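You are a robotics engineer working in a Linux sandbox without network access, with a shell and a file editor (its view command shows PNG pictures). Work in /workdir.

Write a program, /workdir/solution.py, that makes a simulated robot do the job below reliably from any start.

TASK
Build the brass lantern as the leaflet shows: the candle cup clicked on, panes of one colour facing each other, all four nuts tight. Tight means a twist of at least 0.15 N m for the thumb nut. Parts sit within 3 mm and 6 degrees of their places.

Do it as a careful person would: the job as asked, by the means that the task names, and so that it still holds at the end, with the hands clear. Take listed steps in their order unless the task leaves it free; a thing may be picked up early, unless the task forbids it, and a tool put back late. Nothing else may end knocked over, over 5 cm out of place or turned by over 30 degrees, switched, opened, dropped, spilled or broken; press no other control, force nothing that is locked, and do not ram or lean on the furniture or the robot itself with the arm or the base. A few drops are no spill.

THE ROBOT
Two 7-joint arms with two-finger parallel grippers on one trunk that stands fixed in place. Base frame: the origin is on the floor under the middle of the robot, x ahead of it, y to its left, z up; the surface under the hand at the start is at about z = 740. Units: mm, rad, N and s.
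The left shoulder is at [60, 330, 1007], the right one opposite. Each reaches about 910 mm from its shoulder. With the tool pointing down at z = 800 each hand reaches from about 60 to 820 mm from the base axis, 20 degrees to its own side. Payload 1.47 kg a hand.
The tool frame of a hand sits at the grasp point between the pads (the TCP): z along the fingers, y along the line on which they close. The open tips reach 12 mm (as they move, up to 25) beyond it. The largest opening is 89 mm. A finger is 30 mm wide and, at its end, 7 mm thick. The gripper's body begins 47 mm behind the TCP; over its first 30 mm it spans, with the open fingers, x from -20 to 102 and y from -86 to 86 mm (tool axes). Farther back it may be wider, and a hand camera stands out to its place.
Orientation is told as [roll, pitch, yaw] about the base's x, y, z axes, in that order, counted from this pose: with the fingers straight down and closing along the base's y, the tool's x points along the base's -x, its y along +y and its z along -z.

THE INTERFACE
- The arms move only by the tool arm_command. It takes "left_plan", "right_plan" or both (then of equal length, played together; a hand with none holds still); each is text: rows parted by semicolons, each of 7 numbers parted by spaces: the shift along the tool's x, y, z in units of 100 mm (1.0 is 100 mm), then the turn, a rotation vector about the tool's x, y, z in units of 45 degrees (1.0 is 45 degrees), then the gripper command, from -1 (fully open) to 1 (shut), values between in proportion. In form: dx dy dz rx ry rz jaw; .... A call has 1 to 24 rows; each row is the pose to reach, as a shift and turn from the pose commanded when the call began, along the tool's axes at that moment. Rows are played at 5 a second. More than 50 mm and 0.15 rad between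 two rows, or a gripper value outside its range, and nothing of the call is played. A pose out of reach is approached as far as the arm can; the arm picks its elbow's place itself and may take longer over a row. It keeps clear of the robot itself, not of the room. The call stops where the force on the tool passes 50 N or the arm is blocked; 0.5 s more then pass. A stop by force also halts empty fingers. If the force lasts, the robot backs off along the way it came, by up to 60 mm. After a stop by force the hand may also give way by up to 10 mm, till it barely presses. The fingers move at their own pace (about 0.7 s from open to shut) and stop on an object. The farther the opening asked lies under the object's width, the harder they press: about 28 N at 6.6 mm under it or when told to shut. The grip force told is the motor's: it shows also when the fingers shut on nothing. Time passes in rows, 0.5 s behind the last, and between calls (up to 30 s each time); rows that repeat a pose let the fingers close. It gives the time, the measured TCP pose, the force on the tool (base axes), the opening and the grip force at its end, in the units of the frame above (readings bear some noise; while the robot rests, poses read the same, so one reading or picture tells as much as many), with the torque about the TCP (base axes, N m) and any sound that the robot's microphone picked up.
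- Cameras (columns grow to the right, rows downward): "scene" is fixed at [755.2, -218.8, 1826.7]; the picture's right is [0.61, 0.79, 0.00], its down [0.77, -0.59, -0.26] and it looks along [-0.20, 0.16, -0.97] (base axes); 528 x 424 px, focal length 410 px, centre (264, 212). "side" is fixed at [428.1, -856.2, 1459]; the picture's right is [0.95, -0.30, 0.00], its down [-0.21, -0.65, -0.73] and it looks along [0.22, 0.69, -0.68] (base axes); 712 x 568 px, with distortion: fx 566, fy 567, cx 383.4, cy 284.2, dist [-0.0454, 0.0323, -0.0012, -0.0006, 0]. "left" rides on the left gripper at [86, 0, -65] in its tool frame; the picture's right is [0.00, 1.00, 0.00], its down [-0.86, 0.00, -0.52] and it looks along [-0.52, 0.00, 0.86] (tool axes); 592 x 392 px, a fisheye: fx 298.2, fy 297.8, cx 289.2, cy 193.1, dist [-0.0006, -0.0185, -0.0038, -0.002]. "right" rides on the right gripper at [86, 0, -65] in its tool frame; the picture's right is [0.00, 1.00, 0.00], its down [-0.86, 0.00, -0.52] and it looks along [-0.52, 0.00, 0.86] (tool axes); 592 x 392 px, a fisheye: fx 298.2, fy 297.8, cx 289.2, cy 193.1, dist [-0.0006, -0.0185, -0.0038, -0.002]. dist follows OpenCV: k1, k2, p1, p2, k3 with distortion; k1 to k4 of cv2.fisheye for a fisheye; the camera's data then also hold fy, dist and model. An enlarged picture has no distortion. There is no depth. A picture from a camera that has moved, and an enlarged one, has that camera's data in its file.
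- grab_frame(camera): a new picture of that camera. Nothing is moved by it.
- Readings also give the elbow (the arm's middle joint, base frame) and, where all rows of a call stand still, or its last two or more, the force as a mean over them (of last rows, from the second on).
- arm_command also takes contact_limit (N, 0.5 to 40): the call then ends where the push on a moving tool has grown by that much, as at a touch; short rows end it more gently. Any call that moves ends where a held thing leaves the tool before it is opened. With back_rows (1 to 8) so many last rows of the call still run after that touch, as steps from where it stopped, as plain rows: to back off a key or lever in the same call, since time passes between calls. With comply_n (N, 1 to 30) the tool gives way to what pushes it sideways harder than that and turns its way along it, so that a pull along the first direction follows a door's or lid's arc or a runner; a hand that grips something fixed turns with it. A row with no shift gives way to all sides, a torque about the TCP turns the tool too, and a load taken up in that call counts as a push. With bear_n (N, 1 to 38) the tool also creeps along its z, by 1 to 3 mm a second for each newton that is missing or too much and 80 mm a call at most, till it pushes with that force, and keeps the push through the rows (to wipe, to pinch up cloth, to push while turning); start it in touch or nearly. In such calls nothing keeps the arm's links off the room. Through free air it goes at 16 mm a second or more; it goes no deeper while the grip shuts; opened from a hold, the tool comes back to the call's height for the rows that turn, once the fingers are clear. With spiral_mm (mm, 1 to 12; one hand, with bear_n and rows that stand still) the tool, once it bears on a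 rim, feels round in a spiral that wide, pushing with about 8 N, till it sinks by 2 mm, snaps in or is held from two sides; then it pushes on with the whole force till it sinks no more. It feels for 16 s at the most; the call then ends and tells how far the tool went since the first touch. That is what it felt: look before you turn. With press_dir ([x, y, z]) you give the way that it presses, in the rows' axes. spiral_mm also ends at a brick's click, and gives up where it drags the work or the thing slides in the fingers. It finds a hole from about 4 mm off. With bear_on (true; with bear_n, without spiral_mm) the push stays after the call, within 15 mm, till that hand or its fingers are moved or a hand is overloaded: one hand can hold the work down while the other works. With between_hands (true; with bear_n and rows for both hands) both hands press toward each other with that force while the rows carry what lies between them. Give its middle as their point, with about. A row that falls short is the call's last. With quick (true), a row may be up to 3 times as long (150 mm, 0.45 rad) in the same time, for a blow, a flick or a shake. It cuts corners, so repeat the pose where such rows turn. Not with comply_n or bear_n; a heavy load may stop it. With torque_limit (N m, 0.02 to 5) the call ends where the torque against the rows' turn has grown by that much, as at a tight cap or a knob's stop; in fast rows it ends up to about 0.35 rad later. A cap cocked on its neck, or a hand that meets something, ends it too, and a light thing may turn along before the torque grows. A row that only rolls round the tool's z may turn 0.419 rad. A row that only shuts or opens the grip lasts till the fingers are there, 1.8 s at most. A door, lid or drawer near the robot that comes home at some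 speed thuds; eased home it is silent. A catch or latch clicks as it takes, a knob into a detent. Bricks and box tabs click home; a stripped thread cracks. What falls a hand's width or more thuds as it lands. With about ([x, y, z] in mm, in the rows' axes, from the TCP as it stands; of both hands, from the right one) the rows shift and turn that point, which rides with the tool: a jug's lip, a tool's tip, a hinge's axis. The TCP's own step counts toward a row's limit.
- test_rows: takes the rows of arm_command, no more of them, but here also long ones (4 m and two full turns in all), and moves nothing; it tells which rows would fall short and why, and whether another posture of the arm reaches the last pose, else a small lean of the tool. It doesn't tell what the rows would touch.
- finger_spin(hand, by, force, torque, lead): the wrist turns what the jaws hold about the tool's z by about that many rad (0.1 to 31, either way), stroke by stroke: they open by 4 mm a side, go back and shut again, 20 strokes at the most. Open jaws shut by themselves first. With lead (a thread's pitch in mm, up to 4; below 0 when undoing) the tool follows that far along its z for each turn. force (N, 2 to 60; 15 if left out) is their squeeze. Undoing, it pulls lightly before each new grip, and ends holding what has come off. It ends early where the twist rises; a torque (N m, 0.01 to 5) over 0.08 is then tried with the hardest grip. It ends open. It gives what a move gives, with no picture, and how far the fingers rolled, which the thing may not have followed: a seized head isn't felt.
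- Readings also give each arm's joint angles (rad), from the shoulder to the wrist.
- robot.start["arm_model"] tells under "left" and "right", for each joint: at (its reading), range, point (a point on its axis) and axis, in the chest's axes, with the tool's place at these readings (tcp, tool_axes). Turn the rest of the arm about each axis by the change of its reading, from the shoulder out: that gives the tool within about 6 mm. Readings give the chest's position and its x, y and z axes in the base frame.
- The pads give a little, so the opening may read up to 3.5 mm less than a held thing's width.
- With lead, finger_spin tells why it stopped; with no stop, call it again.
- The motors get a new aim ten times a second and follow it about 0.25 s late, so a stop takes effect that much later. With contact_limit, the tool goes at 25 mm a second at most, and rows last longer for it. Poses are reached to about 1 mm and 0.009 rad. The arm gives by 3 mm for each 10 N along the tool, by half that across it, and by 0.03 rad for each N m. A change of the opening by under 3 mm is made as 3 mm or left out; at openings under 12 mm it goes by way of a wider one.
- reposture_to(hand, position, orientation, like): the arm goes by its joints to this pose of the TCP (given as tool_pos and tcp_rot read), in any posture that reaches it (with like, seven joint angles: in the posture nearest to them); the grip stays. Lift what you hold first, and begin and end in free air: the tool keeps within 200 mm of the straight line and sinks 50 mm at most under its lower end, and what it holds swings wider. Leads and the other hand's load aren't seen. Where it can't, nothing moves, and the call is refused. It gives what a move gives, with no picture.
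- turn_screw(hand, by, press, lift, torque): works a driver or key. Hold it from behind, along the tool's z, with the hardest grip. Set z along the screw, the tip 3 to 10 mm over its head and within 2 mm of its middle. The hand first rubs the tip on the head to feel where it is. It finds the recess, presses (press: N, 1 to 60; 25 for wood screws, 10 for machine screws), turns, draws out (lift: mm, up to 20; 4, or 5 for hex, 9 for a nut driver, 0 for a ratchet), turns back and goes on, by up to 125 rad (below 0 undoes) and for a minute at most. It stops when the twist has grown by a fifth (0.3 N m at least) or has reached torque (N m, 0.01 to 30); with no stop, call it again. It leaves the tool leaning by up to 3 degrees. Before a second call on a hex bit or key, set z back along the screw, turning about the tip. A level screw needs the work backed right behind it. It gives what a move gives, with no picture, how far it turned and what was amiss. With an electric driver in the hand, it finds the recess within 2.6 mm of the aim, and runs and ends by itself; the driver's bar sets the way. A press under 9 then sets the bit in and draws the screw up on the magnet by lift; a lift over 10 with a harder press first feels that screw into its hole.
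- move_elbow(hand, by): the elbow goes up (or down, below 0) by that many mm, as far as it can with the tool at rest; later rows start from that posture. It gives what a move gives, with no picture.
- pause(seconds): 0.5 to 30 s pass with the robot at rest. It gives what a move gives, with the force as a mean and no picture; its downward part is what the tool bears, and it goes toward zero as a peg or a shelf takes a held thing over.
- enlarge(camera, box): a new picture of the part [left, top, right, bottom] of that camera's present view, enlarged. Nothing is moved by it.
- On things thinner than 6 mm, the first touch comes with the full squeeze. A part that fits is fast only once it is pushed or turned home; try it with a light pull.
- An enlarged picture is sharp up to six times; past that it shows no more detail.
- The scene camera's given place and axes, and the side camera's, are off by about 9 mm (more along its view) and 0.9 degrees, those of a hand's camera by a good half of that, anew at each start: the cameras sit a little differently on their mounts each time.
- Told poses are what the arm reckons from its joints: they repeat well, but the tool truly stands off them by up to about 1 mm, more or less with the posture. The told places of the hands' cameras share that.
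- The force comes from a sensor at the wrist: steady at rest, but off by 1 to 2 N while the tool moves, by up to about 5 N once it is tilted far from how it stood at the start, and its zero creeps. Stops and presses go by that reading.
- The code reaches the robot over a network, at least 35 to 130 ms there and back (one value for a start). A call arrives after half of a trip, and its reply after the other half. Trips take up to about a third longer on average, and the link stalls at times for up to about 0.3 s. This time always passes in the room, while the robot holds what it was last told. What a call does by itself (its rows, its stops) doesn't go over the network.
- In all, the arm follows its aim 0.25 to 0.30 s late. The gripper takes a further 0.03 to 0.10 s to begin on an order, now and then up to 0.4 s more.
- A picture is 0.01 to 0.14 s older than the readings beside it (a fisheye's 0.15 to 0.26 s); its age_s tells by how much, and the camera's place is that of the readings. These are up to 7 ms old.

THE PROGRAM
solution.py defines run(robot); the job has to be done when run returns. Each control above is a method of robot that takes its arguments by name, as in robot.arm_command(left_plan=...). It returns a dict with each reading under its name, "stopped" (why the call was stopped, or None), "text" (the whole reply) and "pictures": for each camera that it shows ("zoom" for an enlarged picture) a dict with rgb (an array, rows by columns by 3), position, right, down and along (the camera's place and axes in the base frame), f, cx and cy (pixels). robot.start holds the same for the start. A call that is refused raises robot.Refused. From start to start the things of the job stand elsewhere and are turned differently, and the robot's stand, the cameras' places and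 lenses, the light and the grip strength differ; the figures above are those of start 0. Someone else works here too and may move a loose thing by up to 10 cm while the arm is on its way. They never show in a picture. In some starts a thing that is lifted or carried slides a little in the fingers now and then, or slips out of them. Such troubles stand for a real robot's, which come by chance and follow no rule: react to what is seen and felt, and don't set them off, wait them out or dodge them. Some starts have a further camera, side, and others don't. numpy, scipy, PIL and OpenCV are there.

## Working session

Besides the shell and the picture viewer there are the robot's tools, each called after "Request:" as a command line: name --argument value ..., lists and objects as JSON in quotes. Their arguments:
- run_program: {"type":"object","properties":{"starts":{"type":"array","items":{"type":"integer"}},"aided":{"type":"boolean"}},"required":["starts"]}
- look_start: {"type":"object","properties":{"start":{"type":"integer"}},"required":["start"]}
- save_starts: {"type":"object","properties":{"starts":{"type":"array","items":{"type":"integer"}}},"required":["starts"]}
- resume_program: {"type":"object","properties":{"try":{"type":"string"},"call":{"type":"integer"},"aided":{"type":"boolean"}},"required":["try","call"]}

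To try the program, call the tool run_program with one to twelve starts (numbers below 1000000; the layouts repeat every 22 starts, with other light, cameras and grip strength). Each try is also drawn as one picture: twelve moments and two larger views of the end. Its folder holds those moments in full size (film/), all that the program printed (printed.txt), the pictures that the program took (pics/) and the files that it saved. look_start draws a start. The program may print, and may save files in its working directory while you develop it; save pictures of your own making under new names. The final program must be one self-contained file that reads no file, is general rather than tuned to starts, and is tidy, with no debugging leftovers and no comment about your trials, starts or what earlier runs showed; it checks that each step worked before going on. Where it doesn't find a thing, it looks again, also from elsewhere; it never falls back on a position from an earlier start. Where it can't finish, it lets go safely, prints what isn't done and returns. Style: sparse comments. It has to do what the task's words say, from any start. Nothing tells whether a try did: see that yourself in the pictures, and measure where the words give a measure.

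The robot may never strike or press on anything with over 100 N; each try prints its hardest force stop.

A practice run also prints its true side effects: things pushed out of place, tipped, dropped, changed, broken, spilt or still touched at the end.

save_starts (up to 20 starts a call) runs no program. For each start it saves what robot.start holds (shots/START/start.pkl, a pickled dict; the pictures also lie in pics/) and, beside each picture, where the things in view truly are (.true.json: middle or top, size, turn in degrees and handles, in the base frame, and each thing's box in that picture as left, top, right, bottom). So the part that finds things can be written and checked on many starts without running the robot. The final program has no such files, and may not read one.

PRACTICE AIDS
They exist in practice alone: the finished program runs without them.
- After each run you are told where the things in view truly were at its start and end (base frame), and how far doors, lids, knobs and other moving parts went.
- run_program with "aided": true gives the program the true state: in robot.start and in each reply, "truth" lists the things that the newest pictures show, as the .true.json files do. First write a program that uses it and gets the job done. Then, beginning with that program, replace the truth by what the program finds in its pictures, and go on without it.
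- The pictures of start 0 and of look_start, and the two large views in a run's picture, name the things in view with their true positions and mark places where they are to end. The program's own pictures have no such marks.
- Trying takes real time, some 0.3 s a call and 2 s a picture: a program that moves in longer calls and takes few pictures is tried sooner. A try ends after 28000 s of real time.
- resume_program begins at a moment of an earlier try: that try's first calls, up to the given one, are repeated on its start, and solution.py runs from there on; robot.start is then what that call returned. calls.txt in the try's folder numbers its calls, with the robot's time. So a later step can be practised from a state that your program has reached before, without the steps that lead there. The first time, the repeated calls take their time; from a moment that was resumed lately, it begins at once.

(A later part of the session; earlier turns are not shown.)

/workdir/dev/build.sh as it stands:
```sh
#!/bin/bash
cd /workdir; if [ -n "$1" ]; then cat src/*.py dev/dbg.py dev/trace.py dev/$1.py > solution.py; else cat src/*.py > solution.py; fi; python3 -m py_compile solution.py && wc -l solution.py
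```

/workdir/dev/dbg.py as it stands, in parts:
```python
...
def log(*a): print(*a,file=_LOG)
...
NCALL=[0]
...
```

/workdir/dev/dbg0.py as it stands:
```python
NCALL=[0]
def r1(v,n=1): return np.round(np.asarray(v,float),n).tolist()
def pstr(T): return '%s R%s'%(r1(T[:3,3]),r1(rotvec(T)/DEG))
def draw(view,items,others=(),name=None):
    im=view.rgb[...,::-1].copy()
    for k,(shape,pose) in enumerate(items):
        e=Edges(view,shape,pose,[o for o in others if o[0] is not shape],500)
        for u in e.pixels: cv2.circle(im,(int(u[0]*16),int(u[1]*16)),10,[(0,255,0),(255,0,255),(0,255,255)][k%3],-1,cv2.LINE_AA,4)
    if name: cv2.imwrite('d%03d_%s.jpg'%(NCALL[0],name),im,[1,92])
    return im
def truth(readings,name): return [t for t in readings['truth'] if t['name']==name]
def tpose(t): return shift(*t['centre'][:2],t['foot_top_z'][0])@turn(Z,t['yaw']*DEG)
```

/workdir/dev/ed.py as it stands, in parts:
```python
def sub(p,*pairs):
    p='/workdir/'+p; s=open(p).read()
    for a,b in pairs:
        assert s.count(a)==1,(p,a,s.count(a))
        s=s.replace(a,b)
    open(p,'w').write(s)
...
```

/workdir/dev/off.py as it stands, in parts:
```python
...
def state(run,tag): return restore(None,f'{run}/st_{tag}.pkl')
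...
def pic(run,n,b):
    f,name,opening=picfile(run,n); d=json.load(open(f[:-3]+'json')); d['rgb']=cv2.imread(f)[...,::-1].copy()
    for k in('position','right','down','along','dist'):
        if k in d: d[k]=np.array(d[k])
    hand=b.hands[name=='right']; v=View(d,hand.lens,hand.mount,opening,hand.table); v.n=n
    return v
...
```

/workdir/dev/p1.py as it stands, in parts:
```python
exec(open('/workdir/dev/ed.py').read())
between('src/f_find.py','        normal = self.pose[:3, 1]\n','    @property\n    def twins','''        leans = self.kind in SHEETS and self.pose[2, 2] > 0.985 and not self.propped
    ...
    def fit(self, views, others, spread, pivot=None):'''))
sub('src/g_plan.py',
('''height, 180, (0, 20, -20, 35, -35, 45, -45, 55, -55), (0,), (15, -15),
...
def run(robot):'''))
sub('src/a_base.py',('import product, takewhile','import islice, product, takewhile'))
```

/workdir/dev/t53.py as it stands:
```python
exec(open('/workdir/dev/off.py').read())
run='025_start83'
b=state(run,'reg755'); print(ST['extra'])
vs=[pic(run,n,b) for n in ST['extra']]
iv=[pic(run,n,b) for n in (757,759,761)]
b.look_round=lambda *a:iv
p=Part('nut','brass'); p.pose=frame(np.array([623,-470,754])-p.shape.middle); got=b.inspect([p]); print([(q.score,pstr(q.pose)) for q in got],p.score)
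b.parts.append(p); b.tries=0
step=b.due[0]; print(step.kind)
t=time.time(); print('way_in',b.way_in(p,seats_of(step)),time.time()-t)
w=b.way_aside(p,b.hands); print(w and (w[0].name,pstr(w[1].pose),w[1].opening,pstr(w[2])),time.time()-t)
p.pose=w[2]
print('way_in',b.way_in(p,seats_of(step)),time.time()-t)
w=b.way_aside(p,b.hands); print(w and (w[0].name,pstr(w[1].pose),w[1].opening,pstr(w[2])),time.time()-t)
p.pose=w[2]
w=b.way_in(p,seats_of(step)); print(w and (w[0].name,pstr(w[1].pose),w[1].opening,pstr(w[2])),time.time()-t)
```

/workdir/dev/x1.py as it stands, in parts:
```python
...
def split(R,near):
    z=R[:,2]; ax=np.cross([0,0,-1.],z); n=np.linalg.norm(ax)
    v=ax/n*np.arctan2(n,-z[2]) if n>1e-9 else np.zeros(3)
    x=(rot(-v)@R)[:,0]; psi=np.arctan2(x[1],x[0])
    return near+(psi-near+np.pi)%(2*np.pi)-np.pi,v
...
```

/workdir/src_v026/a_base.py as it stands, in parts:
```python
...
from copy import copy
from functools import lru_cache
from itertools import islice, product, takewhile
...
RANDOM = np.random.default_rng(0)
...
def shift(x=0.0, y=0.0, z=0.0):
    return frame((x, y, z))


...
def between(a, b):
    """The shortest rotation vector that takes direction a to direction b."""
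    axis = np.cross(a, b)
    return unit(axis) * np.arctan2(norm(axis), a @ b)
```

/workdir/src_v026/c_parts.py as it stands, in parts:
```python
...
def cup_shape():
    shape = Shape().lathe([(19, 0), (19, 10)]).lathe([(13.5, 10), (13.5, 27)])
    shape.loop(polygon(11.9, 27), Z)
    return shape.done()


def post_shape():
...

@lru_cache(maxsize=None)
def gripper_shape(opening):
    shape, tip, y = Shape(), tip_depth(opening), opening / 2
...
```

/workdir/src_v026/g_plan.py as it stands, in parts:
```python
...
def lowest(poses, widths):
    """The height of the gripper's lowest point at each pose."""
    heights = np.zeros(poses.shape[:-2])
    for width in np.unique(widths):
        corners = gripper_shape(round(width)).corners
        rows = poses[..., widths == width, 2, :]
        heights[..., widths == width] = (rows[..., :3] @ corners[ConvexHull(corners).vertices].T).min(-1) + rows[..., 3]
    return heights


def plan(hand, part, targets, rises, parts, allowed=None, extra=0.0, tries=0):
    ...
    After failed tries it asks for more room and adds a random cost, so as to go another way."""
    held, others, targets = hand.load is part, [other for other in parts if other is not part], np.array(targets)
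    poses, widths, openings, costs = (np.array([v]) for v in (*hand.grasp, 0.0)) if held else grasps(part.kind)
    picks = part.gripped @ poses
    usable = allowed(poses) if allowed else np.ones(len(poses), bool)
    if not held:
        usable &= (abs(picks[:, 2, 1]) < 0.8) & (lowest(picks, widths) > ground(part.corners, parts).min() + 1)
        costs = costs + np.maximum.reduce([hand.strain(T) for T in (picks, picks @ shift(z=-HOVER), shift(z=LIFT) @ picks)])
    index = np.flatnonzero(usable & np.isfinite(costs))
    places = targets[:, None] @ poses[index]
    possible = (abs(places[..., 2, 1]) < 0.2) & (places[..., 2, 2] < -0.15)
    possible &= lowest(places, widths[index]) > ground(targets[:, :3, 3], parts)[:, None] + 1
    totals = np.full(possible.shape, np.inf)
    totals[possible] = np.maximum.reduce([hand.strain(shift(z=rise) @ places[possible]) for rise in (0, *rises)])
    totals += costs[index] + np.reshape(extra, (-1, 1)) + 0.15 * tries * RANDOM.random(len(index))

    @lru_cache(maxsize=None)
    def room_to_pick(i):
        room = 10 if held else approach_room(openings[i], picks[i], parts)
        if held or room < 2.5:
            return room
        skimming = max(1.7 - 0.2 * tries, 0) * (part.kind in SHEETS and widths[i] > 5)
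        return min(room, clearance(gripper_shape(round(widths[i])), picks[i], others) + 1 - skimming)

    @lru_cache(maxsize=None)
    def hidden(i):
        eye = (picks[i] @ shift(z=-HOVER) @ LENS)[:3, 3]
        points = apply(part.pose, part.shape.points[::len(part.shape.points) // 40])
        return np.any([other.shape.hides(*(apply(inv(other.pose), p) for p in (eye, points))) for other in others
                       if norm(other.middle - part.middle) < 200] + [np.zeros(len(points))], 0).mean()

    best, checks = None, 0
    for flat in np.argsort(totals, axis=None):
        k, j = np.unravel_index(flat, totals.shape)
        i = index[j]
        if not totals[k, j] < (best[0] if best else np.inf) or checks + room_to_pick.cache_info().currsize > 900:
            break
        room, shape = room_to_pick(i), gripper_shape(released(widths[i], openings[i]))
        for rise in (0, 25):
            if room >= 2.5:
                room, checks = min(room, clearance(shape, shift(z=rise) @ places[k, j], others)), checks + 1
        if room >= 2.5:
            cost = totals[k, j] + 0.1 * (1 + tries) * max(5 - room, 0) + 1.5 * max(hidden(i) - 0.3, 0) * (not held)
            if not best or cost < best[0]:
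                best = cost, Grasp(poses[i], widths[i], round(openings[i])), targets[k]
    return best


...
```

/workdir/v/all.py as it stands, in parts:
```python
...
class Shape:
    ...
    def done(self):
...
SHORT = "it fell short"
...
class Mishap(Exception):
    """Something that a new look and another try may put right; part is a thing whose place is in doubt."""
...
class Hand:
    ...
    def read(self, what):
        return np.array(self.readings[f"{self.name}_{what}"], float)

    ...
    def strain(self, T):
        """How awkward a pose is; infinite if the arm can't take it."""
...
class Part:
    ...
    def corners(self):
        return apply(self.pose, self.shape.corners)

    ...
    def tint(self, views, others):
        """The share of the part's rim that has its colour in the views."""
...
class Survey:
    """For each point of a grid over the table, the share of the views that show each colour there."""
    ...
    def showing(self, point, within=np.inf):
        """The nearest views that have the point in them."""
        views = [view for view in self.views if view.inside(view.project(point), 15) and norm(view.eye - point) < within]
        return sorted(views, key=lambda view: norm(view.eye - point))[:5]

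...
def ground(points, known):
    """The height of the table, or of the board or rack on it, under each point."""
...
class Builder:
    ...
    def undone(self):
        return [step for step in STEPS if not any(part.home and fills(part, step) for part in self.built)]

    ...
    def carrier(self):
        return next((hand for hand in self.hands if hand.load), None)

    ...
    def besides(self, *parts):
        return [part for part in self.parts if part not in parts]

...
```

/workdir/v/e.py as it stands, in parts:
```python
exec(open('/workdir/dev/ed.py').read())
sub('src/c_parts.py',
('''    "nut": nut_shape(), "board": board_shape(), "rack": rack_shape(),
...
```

View /workdir/v/a.jpg

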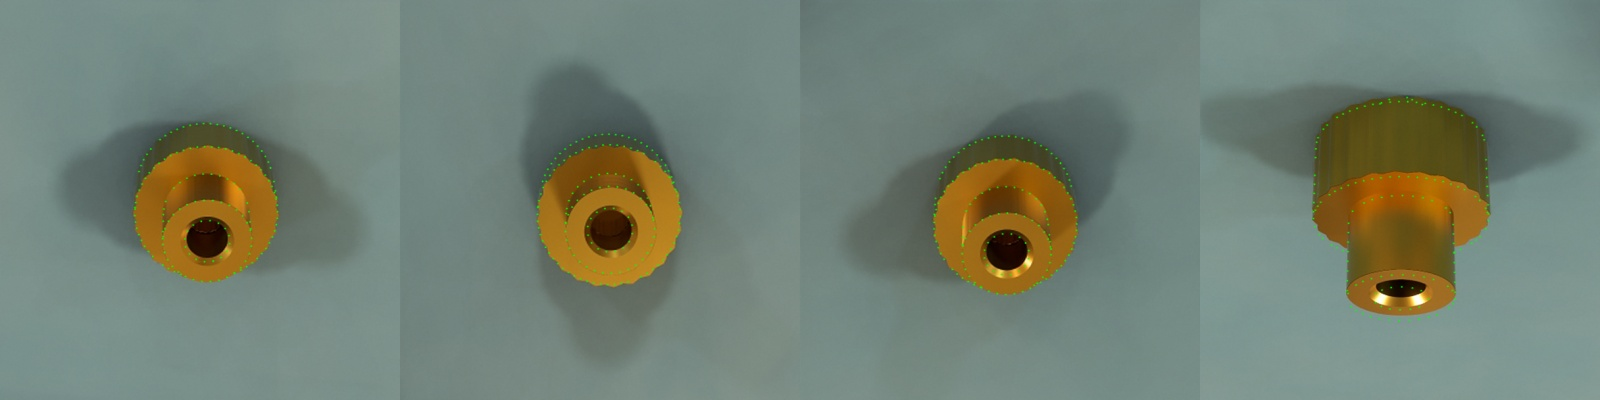

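```bash
cd /workdir; cat > dev/t52.py <<'EOF'
exec(open('/workdir/dev/ed.py').read())
sub('src/c_parts.py',('''    shape.done().feet = shape.corners[shape.corners[:, 2] < 25]
''','''    shape.done()
    shape.feet = shape.corners[shape.corners[:, 2] < 25]
'''))
between('src/g_plan.py','    index = np.flatnonzero(usable','    @lru_cache(maxsize=None)\n    def room_to_pick','''    index = np.flatnonzero(usable & np.isfinite(costs))
    totals = np.full((len(targets), len(index)), np.inf)
    floors = ground(targets[:, :3, 3], parts)
    for batch in np.array_split(np.arange(len(targets)), totals.size // 40000 + 1):
        places = targets[batch, None] @ poses[index]
        k, j = np.nonzero((abs(places[..., 2, 1]) < 0.2) & (places[..., 2, 2] < -0.15))
        strains = np.maximum.reduce([hand.strain(shift(z=rise) @ places[k, j]) for rise in (0, *rises)])
        totals[batch[k], j] = np.where(lowest(places[k, j], widths[index[j]]) > floors[batch[k]] + 1, strains, np.inf)
    totals += costs[index] + np.reshape(extra, (-1, 1)) + 0.15 * tries * RANDOM.random(len(index))

''')
sub('src/g_plan.py',
('''    for j in np.argsort(totals):
        i = index[j]
        if not totals[j] <''','''    for flat in np.argsort(totals, axis=None):
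        k, j = np.unravel_index(flat, totals.shape)
        i = index[j]
        if not totals[k, j] <'''),
('shift(z=rise) @ places[j], others','shift(z=rise) @ targets[k] @ poses[i], others'),
('cost = totals[j] +','cost = totals[k, j] +'),
('round(openings[i])), targets[which[j]]','round(openings[i])), targets[k]'),
('''        corners, ups = gripper_shape(round(width)).corners, poses[widths == width, 2, :3]
        heights[widths == width] = reduce(np.minimum, (ups @ corner for corner in corners[ConvexHull(corners).vertices]))
''','''        corners = gripper_shape(round(width)).corners
        heights[widths == width] = (poses[widths == width, 2, :3] @ corners[ConvexHull(corners).vertices].T).min(1)
'''))
sub('src/a_base.py',('from functools import lru_cache, reduce','from functools import lru_cache'))
EOF
python3 dev/t52.py; python3 dev/t34.py 025_start74; python3 dev/t58.py; python3 dev/t53.py
```

```text
025_start74 cup:0.1 cand:0.0 post:0.0 post:0.1 post:0.0 post:0.0 pane:0.3 pane:0.2 pane:0.3 pane:0.4 pane:0.1 pane:0.2 pane:0.1 pane:0.5 roof:0.1 nut:h/X/0.0 nut:0.1 nut:0.0 nut:0.4
base (102, 102)
views (116, 115)
register (256, 317) 18.34274935722351
nut [0.0, 19.0, 29.0] R[90.7, -90.7, 52.4] (257, 317) 0.7273035049438477
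nut [0.0, 19.0, 29.0] R[90.7, -90.7, 52.4] (257, 317) 0.22038984298706055
candle [0.0, 0.0, 59.1] R[178.5, 23.5, 0.0] (245, 317) 2.849679470062256
post [0.0, 0.0, 107.1] R[127.3, -127.3, -0.0] (261, 317) 0.7545292377471924
pane [0.0, 0.0, 72.6] R[180.0, 0.0, 0.0] (261, 317) 0.19170713424682617
calib (266, 317) 0.8400027751922607
[669, 671, 673, 675, 730, 733, 735, 738, 740, 743, 745, 747, 750, 752, 755]
[(np.float64(0.6086056366278458), '[624.6, -468.5, 766.7] R[-179.9, -0.0, 0.2]')] 0.6086056366278458
nut
way_in None 0.6066813468933105
('right', '[-0.0, -8.8, -3.3] R[-31.3, -31.3, -86.0]', 41, '[626.0, -469.5, 764.3] R[0.0, -127.3, 127.3]') 1.0803215503692627
way_in None 1.1564741134643555
('right', '[-0.0, -7.8, 33.6] R[-97.5, -97.5, -45.5]', 41, '[626.0, -486.0, 740.0] R[0.0, 0.0, 180.0]') 1.4151039123535156
('right', '[0.0, 0.0, 34.0] R[23.5, 178.5, 0.0]', 41, '[50.0, -50.0, 137.0] R[-0.0, 0.0, 165.0]') 1.656862497329712
```

```bash
cd /workdir; cat > dev/t59.py <<'EOF'
exec(open('/workdir/dev/off.py').read())
import collections
res=collections.defaultdict(list)
for f in sorted(glob.glob('/workdir/runs/02[56]_*/st_reg*.pkl')):
    run,tag=f.split('/')[3],f.split('st_')[-1][:-4]
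    if run.endswith(('94','85')): continue
    b=state(run,tag)
    if not b.parts or len(ST['extra'])>4: continue
    try: vs=[pic(run,n,b) for n in ST['extra']]
    except Exception as e: continue
    s=Survey.__new__(Survey); s.views=vs
    for p in b.besides(b.carrier and b.carrier.load,*b.built):
        v=s.showing(p.middle,420)
        if len(v)>1 and p.kind!='foot': res[p.kind,p.colour].append((round(float(p.tint(v,b.parts)),2),run[-2:],tag))
for k,v in res.items(): v.sort(); print(k,len(v),v[:6],'median',v[len(v)//2][0])
EOF
python3 dev/t59.py
```

```text
('board', 'wood') 23 [(0.56, '88', 'reg488'), (0.59, '80', 'reg114'), (0.61, '75', 'reg683'), (0.66, '75', 'reg506'), (0.68, '76', 'reg496'), (0.7, '76', 'reg106')] median 0.74
('nut', 'brass') 41 [(0.46, '75', 'reg506'), (0.56, '74', 'reg383'), (0.56, '76', 'reg422'), (0.58, '75', 'reg547'), (0.66, '74', 'reg383'), (0.66, '76', 'reg467')] median 0.82
('roof', 'brass') 3 [(0.73, '75', 'reg152'), (0.85, '78', 'reg102'), (0.93, '76', 'reg106')] median 0.85
('post', 'dark') 34 [(0.69, '80', 'reg114'), (0.7, '78', 'reg102'), (0.71, '78', 'reg162'), (0.73, '80', 'reg114'), (0.75, '76', 'reg106'), (0.76, '75', 'reg152')] median 0.83
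('rack', 'wood') 33 [(0.76, '75', 'reg376'), (0.81, '80', 'reg451'), (0.83, '91', 'reg341'), (0.83, '95', 'reg347'), (0.84, '76', 'reg337'), (0.84, '83', 'reg297')] median 0.89
('pane', 'blue') 24 [(0.19, '76', 'reg337'), (0.19, '91', 'reg341'), (0.22, '95', 'reg347'), (0.3, '75', 'reg350'), (0.44, '83', 'reg297'), (0.45, '80', 'reg525')] median 0.67
('pane', 'orange') 5 [(0.45, '75', 'reg350'), (0.63, '75', 'reg376'), (0.65, '83', 'reg297'), (0.68, '83', 'reg364'), (0.91, '83', 'reg390')] median 0.65
('candle', 'white') 4 [(0.75, '84', 'reg78'), (0.91, '84', 'reg108'), (1.0, '78', 'reg102'), (1.0, '80', 'reg114')] median 1.0
('panel', 'brass') 7 [(0.86, '84', 'reg108'), (0.87, '84', 'reg108'), (0.88, '84', 'reg157'), (0.88, '84', 'reg157'), (0.89, '84', 'reg157'), (0.97, '84', 'reg108')] median 0.88
('cup', 'brass') 1 [(0.71, '84', 'reg78')] median 0.71
```

```bash
cd /workdir; cat > dev/e14.py <<'EOF'
import os,sys
START=int(os.getcwd().split('start')[-1])
RNG=np.random.default_rng(START+3000)
ON=[False]; RECENT=[0]
def _dice(p,what):
    if not ON[0] or NCALL[0]<RECENT[0]+6 or RNG.random()>p: return False
    RECENT[0]=NCALL[0]; log('  INJ false alarm',what,NCALL[0],[f.name for f in _tb.extract_stack()[:-1] if f.name not in('g','_p2','persist','run','build')][-5:]); return True
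_ck=Builder.check
def _c(self,hand,stopped=None):
    names=[f.name for f in _tb.extract_stack()]
    p=.05 if 'let_go' in names or 'screw_down' in names else .06 if 'hand_over' in names or 'fetch_foot' in names else .008
    if not stopped and 'feel' not in names and _dice(p,'stop'): stopped=SHORT if RNG.random()<.6 else 'force'
    return _ck(self,hand,stopped)
Builder.check=_c
_li=Builder.lantern_in
def _l(self,views):
    if _dice(.015,'lantern'): raise Mishap("the lantern is not where it was",self.foot)
    return _li(self,views)
Builder.lantern_in=_l
_sl=Builder.sight_load
def _s(self,views,hand):
    if _dice(.03,'load'): raise Mishap("not seen in the fingers")
    return _sl(self,views,hand)
Builder.sight_load=_s
_si=Builder.seen_in
def _i(self,part,seat,views):
    if part in FORGET or _dice(.1,'seat'):
        if part in FORGET: FORGET.remove(part)
        elif RNG.random()<.6: FORGET.append(part)
        log('  INJ unseen',part.kind); return False
    return _si(self,part,seat,views)
FORGET=[]
Builder.seen_in=_i
_ts=Builder.choose_site
def _t(self): _ts(self); ON[0]=True
Builder.choose_site=_t
_w=Builder.recover
def _quiet(self,m):
    import io,contextlib
    if NCALL[0]>1100: raise RuntimeError('call cap')
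    with contextlib.redirect_stdout(io.StringIO()): return _w(self,m)
Builder.recover=_quiet
_ps=Builder.persist
def _p2(self,*a):
    k=self.undone and self.undone[0].kind
    try: return _ps(self,*a)
    finally:
        if self.tries: print(k,self.tries,'@%d'%NCALL[0],end='; ')
Builder.persist=_p2
_run=run
def run(robot):
    try: _run(robot)
    except Exception as e:
        log(_tb.format_exc()); print(_tb.format_exc()[-500:])
EOF
dev/build.sh e14; rm -rf src_v025; cp -r src src_v027
```

```text
2508 solution.py
```

Request:
run_program --starts '[96,97,98,99,100,101,102,103]' --aided true

```text
start 96: the program ran to its end; ended at 734 s after 355 calls; force stops 0; side effects: lamp pane0 is still touched; picture: runs/027_start96/film.png
truly, at the start (base frame, mm): lantern foot middle [702.0, 4.0, 816.0], turned 145.0 degrees; short candle middle [604.0, -188.0, 779.0], turned -75.0 degrees; corner post middle [720.0, -243.0, 804.0], turned -90.0 degrees; pierced panel middle [555.0, 209.0, 767.0], turned -96.0 degrees; orange pane middle [565.0, 329.0, 785.0], turned -96.0 degrees; corner post middle [720.0, -177.0, 804.0], turned -90.0 degrees; pierced panel middle [621.0, 203.0, 767.0], turned -96.0 degrees; blue pane middle [634.0, 322.0, 785.0], turned -96.0 degrees; corner post middle [650.0, -177.0, 804.0], turned -90.0 degrees; pierced panel middle [687.0, 196.0, 767.0], turned -96.0 degrees; orange pane middle [697.0, 316.0, 785.0], turned -96.0 degrees; corner post middle [650.0, -243.0, 804.0], turned -90.0 degrees; pierced panel middle [753.0, 190.0, 767.0], turned -96.0 degrees; blue pane middle [762.0, 310.0, 785.0], turned -96.0 degrees; domed roof middle [669.0, -390.0, 786.0], turned -176.0 degrees; candle cup middle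 [553.0, -204.0, 762.0], turned -92.0 degrees
truly, at the end (base frame, mm): lantern foot middle [567.0, 3.0, 816.0], turned 144.0 degrees; short candle middle [567.0, 3.0, 806.0], turned -36.0 degrees; corner post middle [497.0, -8.0, 819.0], turned -38.0 degrees; pierced panel middle [527.0, 32.0, 782.0], turned 54.0 degrees; orange pane middle [557.0, -1.0, 915.0], turned -118.0 degrees; corner post middle [579.0, -67.0, 819.0], turned -36.0 degrees; pierced panel middle [538.0, -38.0, 782.0], turned -36.0 degrees; blue pane middle [634.0, 322.0, 785.0], turned -96.0 degrees; corner post middle [637.0, 14.0, 819.0], turned -36.0 degrees; pierced panel middle [608.0, -27.0, 782.0], turned 54.0 degrees; orange pane middle [696.0, 316.0, 785.0], turned -96.0 degrees; corner post middle [556.0, 73.0, 819.0], turned -37.0 degrees; pierced panel middle [596.0, 43.0, 782.0], turned 144.0 degrees; blue pane middle [764.0, 309.0, 785.0], turned -95.0 degrees; domed roof middle [669.0, -390.0, 786.0], turned -176.0 degrees; candle cup middle [567.0, 3.0, 778.0], turned -97.0 degrees
cup 1 @107; candle 1 @169; post 1 @227; pane 1 @355;    self.persist(self.fit_next)
    ~~~~~~~~~~~~^^^^^^^^^^^^^^^
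  File "solution.py", line 2500, in _p2
    try: return _ps(self,*a)
                ~~~^^^^^^^^^
  File "solution.py", line 2334, in g
    try: r=f(self,*a,**k)
           ~^^^^^^^^^^^^^
  File "solution.py", line 2243, in persist
    return step(*arguments)
  File "solution.py", line 2203, in fit_next
    step = next(step for step in self.due if step.colour == part.colour and (part.seat is None or fills(part, step)))
StopIteration

start 97: the program ran to its end; ended at 354 s after 151 calls; force stops 0; side effects: lamp candle is still touched; picture: runs/027_start97/film.png
truly, at the start (base frame, mm): lantern foot middle [736.0, -9.0, 816.0], turned 173.0 degrees; short candle middle [603.0, -170.0, 779.0], turned -79.0 degrees; corner post middle [720.0, -243.0, 804.0], turned -90.0 degrees; pierced panel middle [549.0, 172.0, 767.0], turned -87.0 degrees; orange pane middle [541.0, 292.0, 785.0], turned -87.0 degrees; corner post middle [720.0, -177.0, 804.0], turned -90.0 degrees; pierced panel middle [615.0, 176.0, 767.0], turned -87.0 degrees; blue pane middle [610.0, 296.0, 785.0], turned -87.0 degrees; corner post middle [650.0, -177.0, 804.0], turned -90.0 degrees; pierced panel middle [681.0, 179.0, 767.0], turned -87.0 degrees; orange pane middle [672.0, 299.0, 785.0], turned -87.0 degrees; corner post middle [650.0, -243.0, 804.0], turned -90.0 degrees; pierced panel middle [747.0, 183.0, 767.0], turned -87.0 degrees; blue pane middle [738.0, 303.0, 785.0], turned -87.0 degrees; domed roof middle [707.0, -417.0, 786.0], turned -150.0 degrees; candle cup middle [523.0, -244.0, 762.0], turned 119.0 degrees
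truly, at the end (base frame, mm): lantern foot middle [569.0, -9.0, 816.0], turned 145.0 degrees; short candle middle [541.0, 20.0, 941.0], turned 38.0 degrees; corner post middle [720.0, -243.0, 804.0], turned -90.0 degrees; pierced panel middle [549.0, 172.0, 767.0], turned -87.0 degrees; orange pane middle [541.0, 292.0, 785.0], turned -87.0 degrees; corner post middle [720.0, -177.0, 804.0], turned -90.0 degrees; pierced panel middle [615.0, 176.0, 767.0], turned -87.0 degrees; blue pane middle [610.0, 296.0, 785.0], turned -87.0 degrees; corner post middle [650.0, -177.0, 804.0], turned -90.0 degrees; pierced panel middle [681.0, 179.0, 767.0], turned -87.0 degrees; orange pane middle [672.0, 299.0, 785.0], turned -87.0 degrees; corner post middle [650.0, -243.0, 804.0], turned -90.0 degrees; pierced panel middle [747.0, 183.0, 767.0], turned -87.0 degrees; blue pane middle [738.0, 303.0, 785.0], turned -87.0 degrees; domed roof middle [707.0, -417.0, 786.0], turned -150.0 degrees; candle cup middle [569.0, -9.0, 778.0], turned 143.0 degrees
cup 1 @124; candle 1 @151;    self.persist(self.fit_next)
    ~~~~~~~~~~~~^^^^^^^^^^^^^^^
  File "solution.py", line 2500, in _p2
    try: return _ps(self,*a)
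                ~~~^^^^^^^^^
  File "solution.py", line 2334, in g
    try: r=f(self,*a,**k)
           ~^^^^^^^^^^^^^
  File "solution.py", line 2243, in persist
    return step(*arguments)
  File "solution.py", line 2203, in fit_next
    step = next(step for step in self.due if step.colour == part.colour and (part.seat is None or fills(part, step)))
StopIteration

start 98: the program ran to its end; ended at 2971 s after 909 calls; force stops 0; side effects: none; picture: runs/027_start98/film.png
truly, at the start (base frame, mm): lantern foot middle [712.0, -20.0, 816.0], turned -74.0 degrees; short candle middle [609.0, -155.0, 779.0], turned -70.0 degrees; corner post middle [720.0, -243.0, 804.0], turned -90.0 degrees; pierced panel middle [542.0, 196.0, 767.0], turned -86.0 degrees; orange pane middle [531.0, 315.0, 785.0], turned -86.0 degrees; corner post middle [720.0, -177.0, 804.0], turned -90.0 degrees; pierced panel middle [608.0, 201.0, 767.0], turned -86.0 degrees; blue pane middle [600.0, 320.0, 785.0], turned -86.0 degrees; corner post middle [650.0, -177.0, 804.0], turned -90.0 degrees; pierced panel middle [674.0, 206.0, 767.0], turned -86.0 degrees; orange pane middle [663.0, 325.0, 785.0], turned -86.0 degrees; corner post middle [650.0, -243.0, 804.0], turned -90.0 degrees; pierced panel middle [739.0, 211.0, 767.0], turned -86.0 degrees; blue pane middle [728.0, 331.0, 785.0], turned -86.0 degrees; domed roof middle [645.0, -376.0, 786.0], turned -98.0 degrees; candle cup middle [560.0, -180.0, 762.0], turned -90.0 degrees
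truly, at the end (base frame, mm): lantern foot middle [567.0, -9.0, 816.0], turned -69.0 degrees; short candle middle [567.0, -9.0, 806.0], turned -34.0 degrees; corner post middle [502.0, 20.0, 819.0], turned -69.0 degrees; pierced panel middle [549.0, 38.0, 782.0], turned -159.0 degrees; orange pane middle [520.0, -28.0, 836.0], turned 111.0 degrees; corner post middle [538.0, -74.0, 819.0], turned -69.0 degrees; pierced panel middle [614.0, 9.0, 782.0], turned -69.0 degrees; blue pane middle [549.0, 37.0, 836.0], turned 21.0 degrees; corner post middle [632.0, -38.0, 819.0], turned -68.0 degrees; pierced panel middle [520.0, -27.0, 782.0], turned -69.0 degrees; orange pane middle [614.0, 9.0, 836.0], turned -69.0 degrees; corner post middle [595.0, 56.0, 819.0], turned -70.0 degrees; pierced panel middle [585.0, -56.0, 782.0], turned 21.0 degrees; blue pane middle [585.0, -56.0, 836.0], turned 21.0 degrees; domed roof middle [567.0, -9.0, 911.0], turned -69.0 degrees; candle cup middle [567.0, -9.0, 778.0], turned -77.0 degrees
cup 1 @213; cup 1 @356; post 1 @439; panel 2 @517; panel 3 @655; nut 1 @811; nut 1 @909; d
    self.persist(self.fit_next)
    ~~~~~~~~~~~~^^^^^^^^^^^^^^^
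  File "solution.py", line 2500, in _p2
    try: return _ps(self,*a)
                ~~~^^^^^^^^^
  File "solution.py", line 2334, in g
    try: r=f(self,*a,**k)
           ~^^^^^^^^^^^^^
  File "solution.py", line 2243, in persist
    return step(*arguments)
  File "solution.py", line 2212, in fit_next
    raise Mishap(f"no {self.due[0].kind} is to be found")
                       ~~~~~~~~^^^
IndexError: list index out of range

start 99: the program ran to its end; ended at 1991 s after 639 calls; force stops 0; side effects: none; picture: runs/027_start99/film.png
truly, at the start (base frame, mm): lantern foot middle [710.0, -8.0, 816.0], turned 117.0 degrees; short candle middle [616.0, -246.0, 779.0], turned 140.0 degrees; corner post middle [724.0, -236.0, 804.0], turned -88.0 degrees; pierced panel middle [551.0, 192.0, 767.0], turned -92.0 degrees; orange pane middle [554.0, 312.0, 785.0], turned -92.0 degrees; corner post middle [721.0, -170.0, 804.0], turned -88.0 degrees; pierced panel middle [617.0, 190.0, 767.0], turned -92.0 degrees; blue pane middle [623.0, 309.0, 785.0], turned -92.0 degrees; corner post middle [651.0, -173.0, 804.0], turned -88.0 degrees; pierced panel middle [683.0, 187.0, 767.0], turned -92.0 degrees; orange pane middle [686.0, 307.0, 785.0], turned -92.0 degrees; corner post middle [654.0, -239.0, 804.0], turned -88.0 degrees; pierced panel middle [748.0, 184.0, 767.0], turned -92.0 degrees; blue pane middle [752.0, 304.0, 785.0], turned -92.0 degrees; domed roof middle [687.0, -435.0, 786.0], turned 0.0 degrees; candle cup middle [547.0, -199.0, 762.0], turned -79.0 degrees
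truly, at the end (base frame, mm): lantern foot middle [566.0, -8.0, 816.0], turned 119.0 degrees; short candle middle [566.0, -8.0, 806.0], turned 138.0 degrees; corner post middle [499.0, 12.0, 819.0], turned -62.0 degrees; pierced panel middle [543.0, 36.0, 782.0], turned -151.0 degrees; orange pane middle [522.0, -32.0, 836.0], turned 119.0 degrees; corner post middle [546.0, -76.0, 819.0], turned -64.0 degrees; pierced panel middle [523.0, -32.0, 782.0], turned -61.0 degrees; blue pane middle [543.0, 36.0, 836.0], turned -151.0 degrees; corner post middle [634.0, -28.0, 819.0], turned -61.0 degrees; pierced panel middle [590.0, -52.0, 782.0], turned 29.0 degrees; orange pane middle [610.0, 16.0, 836.0], turned -61.0 degrees; corner post middle [586.0, 60.0, 819.0], turned -61.0 degrees; pierced panel middle [610.0, 16.0, 782.0], turned 119.0 degrees; blue pane middle [590.0, -53.0, 836.0], turned 29.0 degrees; domed roof middle [567.0, -8.0, 911.0], turned 29.0 degrees; candle cup middle [566.0, -8.0, 778.0], turned -97.0 degrees
candle 1 @134; post 1 @184; panel 1 @239; pane 2 @418; nut 1 @491; nut 1 @580; nut 1 @637; The lantern is built.

start 100: the program ran to its end; ended at 3293 s after 1199 calls; force stops 0; side effects: none; picture: runs/027_start100/film.png
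truly, at the start (base frame, mm): lantern foot middle [687.0, 7.0, 816.0], turned -5.0 degrees; short candle middle [614.0, -188.0, 779.0], turned -130.0 degrees; corner post middle [720.0, -243.0, 804.0], turned -90.0 degrees; pierced panel middle [540.0, 213.0, 767.0], turned -99.0 degrees; orange pane middle [557.0, 331.0, 785.0], turned -99.0 degrees; corner post middle [720.0, -177.0, 804.0], turned -90.0 degrees; pierced panel middle [605.0, 202.0, 767.0], turned -99.0 degrees; blue pane middle [626.0, 320.0, 785.0], turned -99.0 degrees; corner post middle [650.0, -177.0, 804.0], turned -90.0 degrees; pierced panel middle [670.0, 192.0, 767.0], turned -99.0 degrees; orange pane middle [687.0, 310.0, 785.0], turned -99.0 degrees; corner post middle [650.0, -243.0, 804.0], turned -90.0 degrees; pierced panel middle [735.0, 181.0, 767.0], turned -99.0 degrees; blue pane middle [753.0, 300.0, 785.0], turned -99.0 degrees; domed roof middle [685.0, -385.0, 786.0], turned -90.0 degrees; candle cup middle [517.0, -147.0, 760.0], turned -166.0 degrees
truly, at the end (base frame, mm): lantern foot middle [570.0, -5.0, 816.0], turned -24.0 degrees; short candle middle [570.0, -5.0, 806.0], turned -63.0 degrees; corner post middle [720.0, -243.0, 804.0], turned -90.0 degrees; pierced panel middle [540.0, 213.0, 767.0], turned -99.0 degrees; orange pane middle [557.0, 331.0, 785.0], turned -99.0 degrees; corner post middle [720.0, -177.0, 804.0], turned -90.0 degrees; pierced panel middle [605.0, 202.0, 767.0], turned -99.0 degrees; blue pane middle [626.0, 320.0, 785.0], turned -99.0 degrees; corner post middle [650.0, -177.0, 804.0], turned -90.0 degrees; pierced panel middle [670.0, 192.0, 767.0], turned -99.0 degrees; orange pane middle [687.0, 310.0, 785.0], turned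 -99.0 degrees; corner post middle [650.0, -243.0, 804.0], turned -90.0 degrees; pierced panel middle [735.0, 181.0, 767.0], turned -99.0 degrees; blue pane middle [753.0, 300.0, 785.0], turned -99.0 degrees; domed roof middle [685.0, -385.0, 786.0], turned -90.0 degrees; candle cup middle [570.0, -5.0, 778.0], turned 134.0 degrees
cup 2 @98; candle 10 @1199; f.fit_next)
    ~~~~~~~~~~~~^^^^^^^^^^^^^^^
  File "solution.py", line 2500, in _p2
    try: return _ps(self,*a)
                ~~~^^^^^^^^^
  File "solution.py", line 2334, in g
    try: r=f(self,*a,**k)
           ~^^^^^^^^^^^^^
  File "solution.py", line 2242, in persist
    self.recover(trouble)
    ~~~~~~~~~~~~^^^^^^^^^
  File "solution.py", line 2494, in _quiet
    if NCALL[0]>1100: raise RuntimeError('call cap')
                      ^^^^^^^^^^^^^^^^^^^^^^^^^^^^^^
RuntimeError: call cap

start 101: the program ran to its end; ended at 1783 s after 733 calls; force stops 0; side effects: none; picture: runs/027_start101/film.png
truly, at the start (base frame, mm): lantern foot middle [742.0, 8.0, 816.0], turned -174.0 degrees; short candle middle [572.0, -240.0, 779.0], turned -91.0 degrees; corner post middle [732.0, -249.0, 804.0], turned -91.0 degrees; pierced panel middle [550.0, 202.0, 767.0], turned -92.0 degrees; orange pane middle [552.0, 322.0, 785.0], turned -92.0 degrees; corner post middle [734.0, -183.0, 804.0], turned -91.0 degrees; pierced panel middle [616.0, 200.0, 767.0], turned -92.0 degrees; blue pane middle [622.0, 320.0, 785.0], turned -92.0 degrees; corner post middle [664.0, -181.0, 804.0], turned -91.0 degrees; pierced panel middle [682.0, 198.0, 767.0], turned -92.0 degrees; orange pane middle [684.0, 318.0, 785.0], turned -92.0 degrees; corner post middle [662.0, -247.0, 804.0], turned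 -91.0 degrees; pierced panel middle [748.0, 196.0, 767.0], turned -92.0 degrees; blue pane middle [750.0, 316.0, 785.0], turned -92.0 degrees; domed roof middle [694.0, -390.0, 786.0], turned -91.0 degrees; candle cup middle [565.0, -161.0, 762.0], turned 141.0 degrees
truly, at the end (base frame, mm): lantern foot middle [567.0, 3.0, 816.0], turned -142.0 degrees; short candle middle [567.0, 2.0, 806.0], turned -68.0 degrees; corner post middle [559.0, -68.0, 819.0], turned -52.0 degrees; pierced panel middle [528.0, -29.0, 782.0], turned -52.0 degrees; orange pane middle [552.0, 322.0, 785.0], turned -92.0 degrees; corner post middle [638.0, -6.0, 819.0], turned -52.0 degrees; pierced panel middle [528.0, -29.0, 818.0], turned 128.0 degrees; blue pane middle [622.0, 320.0, 785.0], turned -92.0 degrees; corner post middle [576.0, 73.0, 819.0], turned -54.0 degrees; pierced panel middle [599.0, -36.0, 782.0], turned 38.0 degrees; orange pane middle [684.0, 318.0, 785.0], turned -92.0 degrees; corner post middle [497.0, 11.0, 819.0], turned -56.0 degrees; pierced panel middle [607.0, 33.0, 782.0], turned 128.0 degrees; blue pane middle [750.0, 316.0, 785.0], turned -92.0 degrees; domed roof middle [694.0, -390.0, 786.0], turned -91.0 degrees; candle cup middle [567.0, 3.0, 778.0], turned 150.0 degrees
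cup 2 @97; panel 4 @476; panel 19 @731; Gave up: no panel is to be found.
Not fitted: panel, pane, pane, pane, pane, roof, nut, nut, nut, nut.

start 102: the program ran to its end; ended at 453 s after 198 calls; force stops 0; side effects: lamp post2 is still touched; picture: runs/027_start102/film.png
truly, at the start (base frame, mm): lantern foot middle [671.0, -1.0, 816.0], turned -2.0 degrees; short candle middle [566.0, -243.0, 779.0], turned -87.0 degrees; corner post middle [727.0, -240.0, 804.0], turned -87.0 degrees; pierced panel middle [550.0, 193.0, 767.0], turned -94.0 degrees; orange pane middle [558.0, 313.0, 785.0], turned -94.0 degrees; corner post middle [723.0, -174.0, 804.0], turned -87.0 degrees; pierced panel middle [616.0, 188.0, 767.0], turned -94.0 degrees; blue pane middle [627.0, 307.0, 785.0], turned -94.0 degrees; corner post middle [653.0, -177.0, 804.0], turned -87.0 degrees; pierced panel middle [682.0, 183.0, 767.0], turned -94.0 degrees; orange pane middle [690.0, 303.0, 785.0], turned -94.0 degrees; corner post middle [657.0, -243.0, 804.0], turned -87.0 degrees; pierced panel middle [748.0, 178.0, 767.0], turned -94.0 degrees; blue pane middle [756.0, 297.0, 785.0], turned -94.0 degrees; domed roof middle [718.0, -493.0, 784.0], turned 80.0 degrees; candle cup middle [526.0, -192.0, 762.0], turned -40.0 degrees
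truly, at the end (base frame, mm): lantern foot middle [568.0, -4.0, 816.0], turned -32.0 degrees; short candle middle [568.0, -4.0, 806.0], turned -59.0 degrees; corner post middle [727.0, -240.0, 804.0], turned -87.0 degrees; pierced panel middle [550.0, 193.0, 767.0], turned -94.0 degrees; orange pane middle [558.0, 313.0, 785.0], turned -94.0 degrees; corner post middle [723.0, -174.0, 804.0], turned -87.0 degrees; pierced panel middle [616.0, 188.0, 767.0], turned -94.0 degrees; blue pane middle [627.0, 307.0, 785.0], turned -94.0 degrees; corner post middle [563.0, -46.0, 978.0], turned 36.0 degrees; pierced panel middle [682.0, 183.0, 767.0], turned -94.0 degrees; orange pane middle [690.0, 303.0, 785.0], turned -94.0 degrees; corner post middle [637.0, 11.0, 819.0], turned -32.0 degrees; pierced panel middle [748.0, 178.0, 767.0], turned -94.0 degrees; blue pane middle [756.0, 297.0, 785.0], turned -94.0 degrees; domed roof middle [718.0, -493.0, 784.0], turned 80.0 degrees; candle cup middle [568.0, -4.0, 778.0], turned -11.0 degrees
cup 1 @98; cup 1 @131; post 2 @198;    self.persist(self.fit_next)
    ~~~~~~~~~~~~^^^^^^^^^^^^^^^
  File "solution.py", line 2500, in _p2
    try: return _ps(self,*a)
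                ~~~^^^^^^^^^
  File "solution.py", line 2334, in g
    try: r=f(self,*a,**k)
           ~^^^^^^^^^^^^^
  File "solution.py", line 2243, in persist
    return step(*arguments)
  File "solution.py", line 2203, in fit_next
    step = next(step for step in self.due if step.colour == part.colour and (part.seat is None or fills(part, step)))
StopIteration

start 103: the program ran to its end; ended at 1822 s after 605 calls; force stops 0; side effects: none; picture: runs/027_start103/film.png
truly, at the start (base frame, mm): lantern foot middle [713.0, 2.0, 816.0], turned 9.0 degrees; short candle middle [585.0, -178.0, 779.0], turned 63.0 degrees; corner post middle [720.0, -243.0, 804.0], turned -90.0 degrees; pierced panel middle [550.0, 192.0, 767.0], turned -85.0 degrees; orange pane middle [538.0, 311.0, 785.0], turned -85.0 degrees; corner post middle [720.0, -177.0, 804.0], turned -90.0 degrees; pierced panel middle [616.0, 197.0, 767.0], turned -85.0 degrees; blue pane middle [607.0, 317.0, 785.0], turned -85.0 degrees; corner post middle [650.0, -177.0, 804.0], turned -90.0 degrees; pierced panel middle [682.0, 203.0, 767.0], turned -85.0 degrees; orange pane middle [670.0, 322.0, 785.0], turned -85.0 degrees; corner post middle [650.0, -243.0, 804.0], turned -90.0 degrees; pierced panel middle [747.0, 208.0, 767.0], turned -85.0 degrees; blue pane middle [736.0, 328.0, 785.0], turned -85.0 degrees; domed roof middle [685.0, -385.0, 786.0], turned -90.0 degrees; candle cup middle [529.0, -140.0, 760.0], turned 21.0 degrees
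truly, at the end (base frame, mm): lantern foot middle [578.0, 8.0, 816.0], turned 34.0 degrees; short candle middle [578.0, 9.0, 806.0], turned 82.0 degrees; corner post middle [508.0, 22.0, 819.0], turned -58.0 degrees; pierced panel middle [550.0, 50.0, 782.0], turned 34.0 degrees; orange pane middle [536.0, -20.0, 836.0], turned -56.0 degrees; corner post middle [564.0, -61.0, 819.0], turned -56.0 degrees; pierced panel middle [536.0, -19.0, 782.0], turned -56.0 degrees; blue pane middle [550.0, 50.0, 836.0], turned -146.0 degrees; corner post middle [647.0, -5.0, 819.0], turned -56.0 degrees; pierced panel middle [605.0, -33.0, 782.0], turned 34.0 degrees; orange pane middle [619.0, 36.0, 836.0], turned -56.0 degrees; corner post middle [591.0, 78.0, 819.0], turned -58.0 degrees; pierced panel middle [619.0, 36.0, 782.0], turned -56.0 degrees; blue pane middle [605.0, -33.0, 836.0], turned 34.0 degrees; domed roof middle [578.0, 9.0, 911.0], turned -56.0 degrees; candle cup middle [578.0, 8.0, 778.0], turned -18.0 degrees
cup 1 @100; post 1 @211; panel 1 @251; panel 1 @282; pane 1 @387; The lantern is built.
```

```bash
cd /workdir; for s in 96 97 102; do echo == $s; grep -n "MISHAP\|INJ\|STEP\|confirm\|  take\|inspect\|missing" runs/027_start$s/log.txt | tail -14 | cut -c1-200; done
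```

```text
== 96
436:STEP 7 fit_next ()
449:  take -> ('left', '[-0.0, 0.0, 48.6] R[0.0, 180.0, 0.0]') 13.7s
471:  confirm panel [0.4, 0.39, 0.33, 0.22, 0.22, 0.23, 0.24, 0.24] best 0.40 [-0.2, 0.9, 1.8] R[0.1, 0.0, 0.2] n [97, 193] truth d[-0.6, 0.1, 0.1] yaw -36.0 tilt 0 z[764.0, 800.0]
472:STEP 8 fit_next ()
484:  take -> ('left', '[-0.0, 0.0, 48.6] R[0.0, 180.0, 0.0]') 7.7s
507:  confirm panel [0.45] best 0.45 [-0.1, -0.0, 0.1] R[0.1, -0.1, 0.3] n [97, 197] truth d[-0.7, -1.0, 0.6] yaw 54.0 tilt 0 z[764.0, 800.0]
508:STEP 9 fit_next ()
520:  take -> ('left', '[2.4, -0.0, 42.5] R[179.8, 0.0, -7.9]') 7.5s
543:  confirm panel [0.52] best 0.52 [-0.3, -0.4, 0.2] R[0.1, 0.0, 0.1] n [82, 198] truth d[-0.2, -0.1, 0.5] yaw 144.0 tilt 0 z[764.0, 800.0]
544:STEP 10 fit_next ()
557:  take -> ('left', '[0.0, -0.0, 72.6] R[180.0, 0.0, 0.0]') 8.9s
578:  INJ false alarm stop 343 ['fit_next', '<genexpr>', 'put_in', 'let_go', '_c']
580:MISHAP 344 try 1 the left hand was stopped: it fell short
603:    missing []
== 97
71:    missing []
72:STEP 0 secure_nuts ()
85:  take -> ('right', '[-15.6, 0.0, 31.0] R[-90.7, 90.7, -52.4]') 23.9s
97:STEP 0 fetch_foot ()
120:STEP 0 fit_next ()
125:  INJ false alarm stop 103 ['put_in', 'fetch', 'take', 'travel', '_c']
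127:MISHAP 103 try 1 the right hand was stopped: it fell short
138:  take -> ('right', '[0.0, -0.0, 39.9] R[178.5, 23.5, 0.0]') 11.0s
160:  confirm cup [0.46] best 0.46 [0.1, 0.0, 0.1] R[0.0, -0.0, -0.0] n [268, 198] truth d[-0.9, -0.8, -0.1] yaw 143.0 tilt 0 z[764.0, 791.0]
161:STEP 1 fit_next ()
172:  take -> ('right', '[0.0, -0.0, 59.1] R[178.5, 23.5, 0.0]') 9.6s
188:  INJ false alarm stop 139 ['fit_next', '<genexpr>', 'put_in', 'let_go', '_c']
190:MISHAP 140 try 1 the right hand was stopped: force
222:    missing []
== 102
171:  take -> ('right', '[0.0, -0.0, 39.9] R[178.5, 23.5, 0.0]') 0.0s
191:  confirm cup [0.44, 0.44] best 0.44 [0.1, 0.0, 0.1] R[0.0, -0.1, 0.0] n [261, 193] truth d[-0.5, -0.7, -0.2] yaw -11.0 tilt 0 z[764.0, 791.0]
192:STEP 1 fit_next ()
203:  take -> ('right', '[0.0, -0.0, 59.1] R[178.5, 23.5, 0.0]') 12.8s
223:  confirm candle [0.83] best 0.83 [0.2, 0.1, 0.1] R[0.0, 0.0, -0.0] n [117, 115] truth d[-0.5, -0.5, 0.5] yaw -59.0 tilt 0 z[776.0, 836.0]
224:STEP 2 fit_next ()
235:  take -> ('right', '[-16.7, -0.0, 105.6] R[-122.0, 122.0, -10.7]') 10.9s
250:  INJ false alarm stop 164 ['<genexpr>', 'put_in', 'let_go', 'withdraw', '_c']
251:MISHAP 164 try 1 the right hand was stopped: it fell short
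280:    missing []
291:  take -> ('right', '[-16.7, -0.0, 105.6] R[-122.0, 122.0, -10.7]') 12.5s
304:  INJ false alarm stop 186 ['fit_next', '<genexpr>', 'put_in', 'let_go', '_c']
306:MISHAP 187 try 2 the right hand was stopped: force
336:    missing []
```

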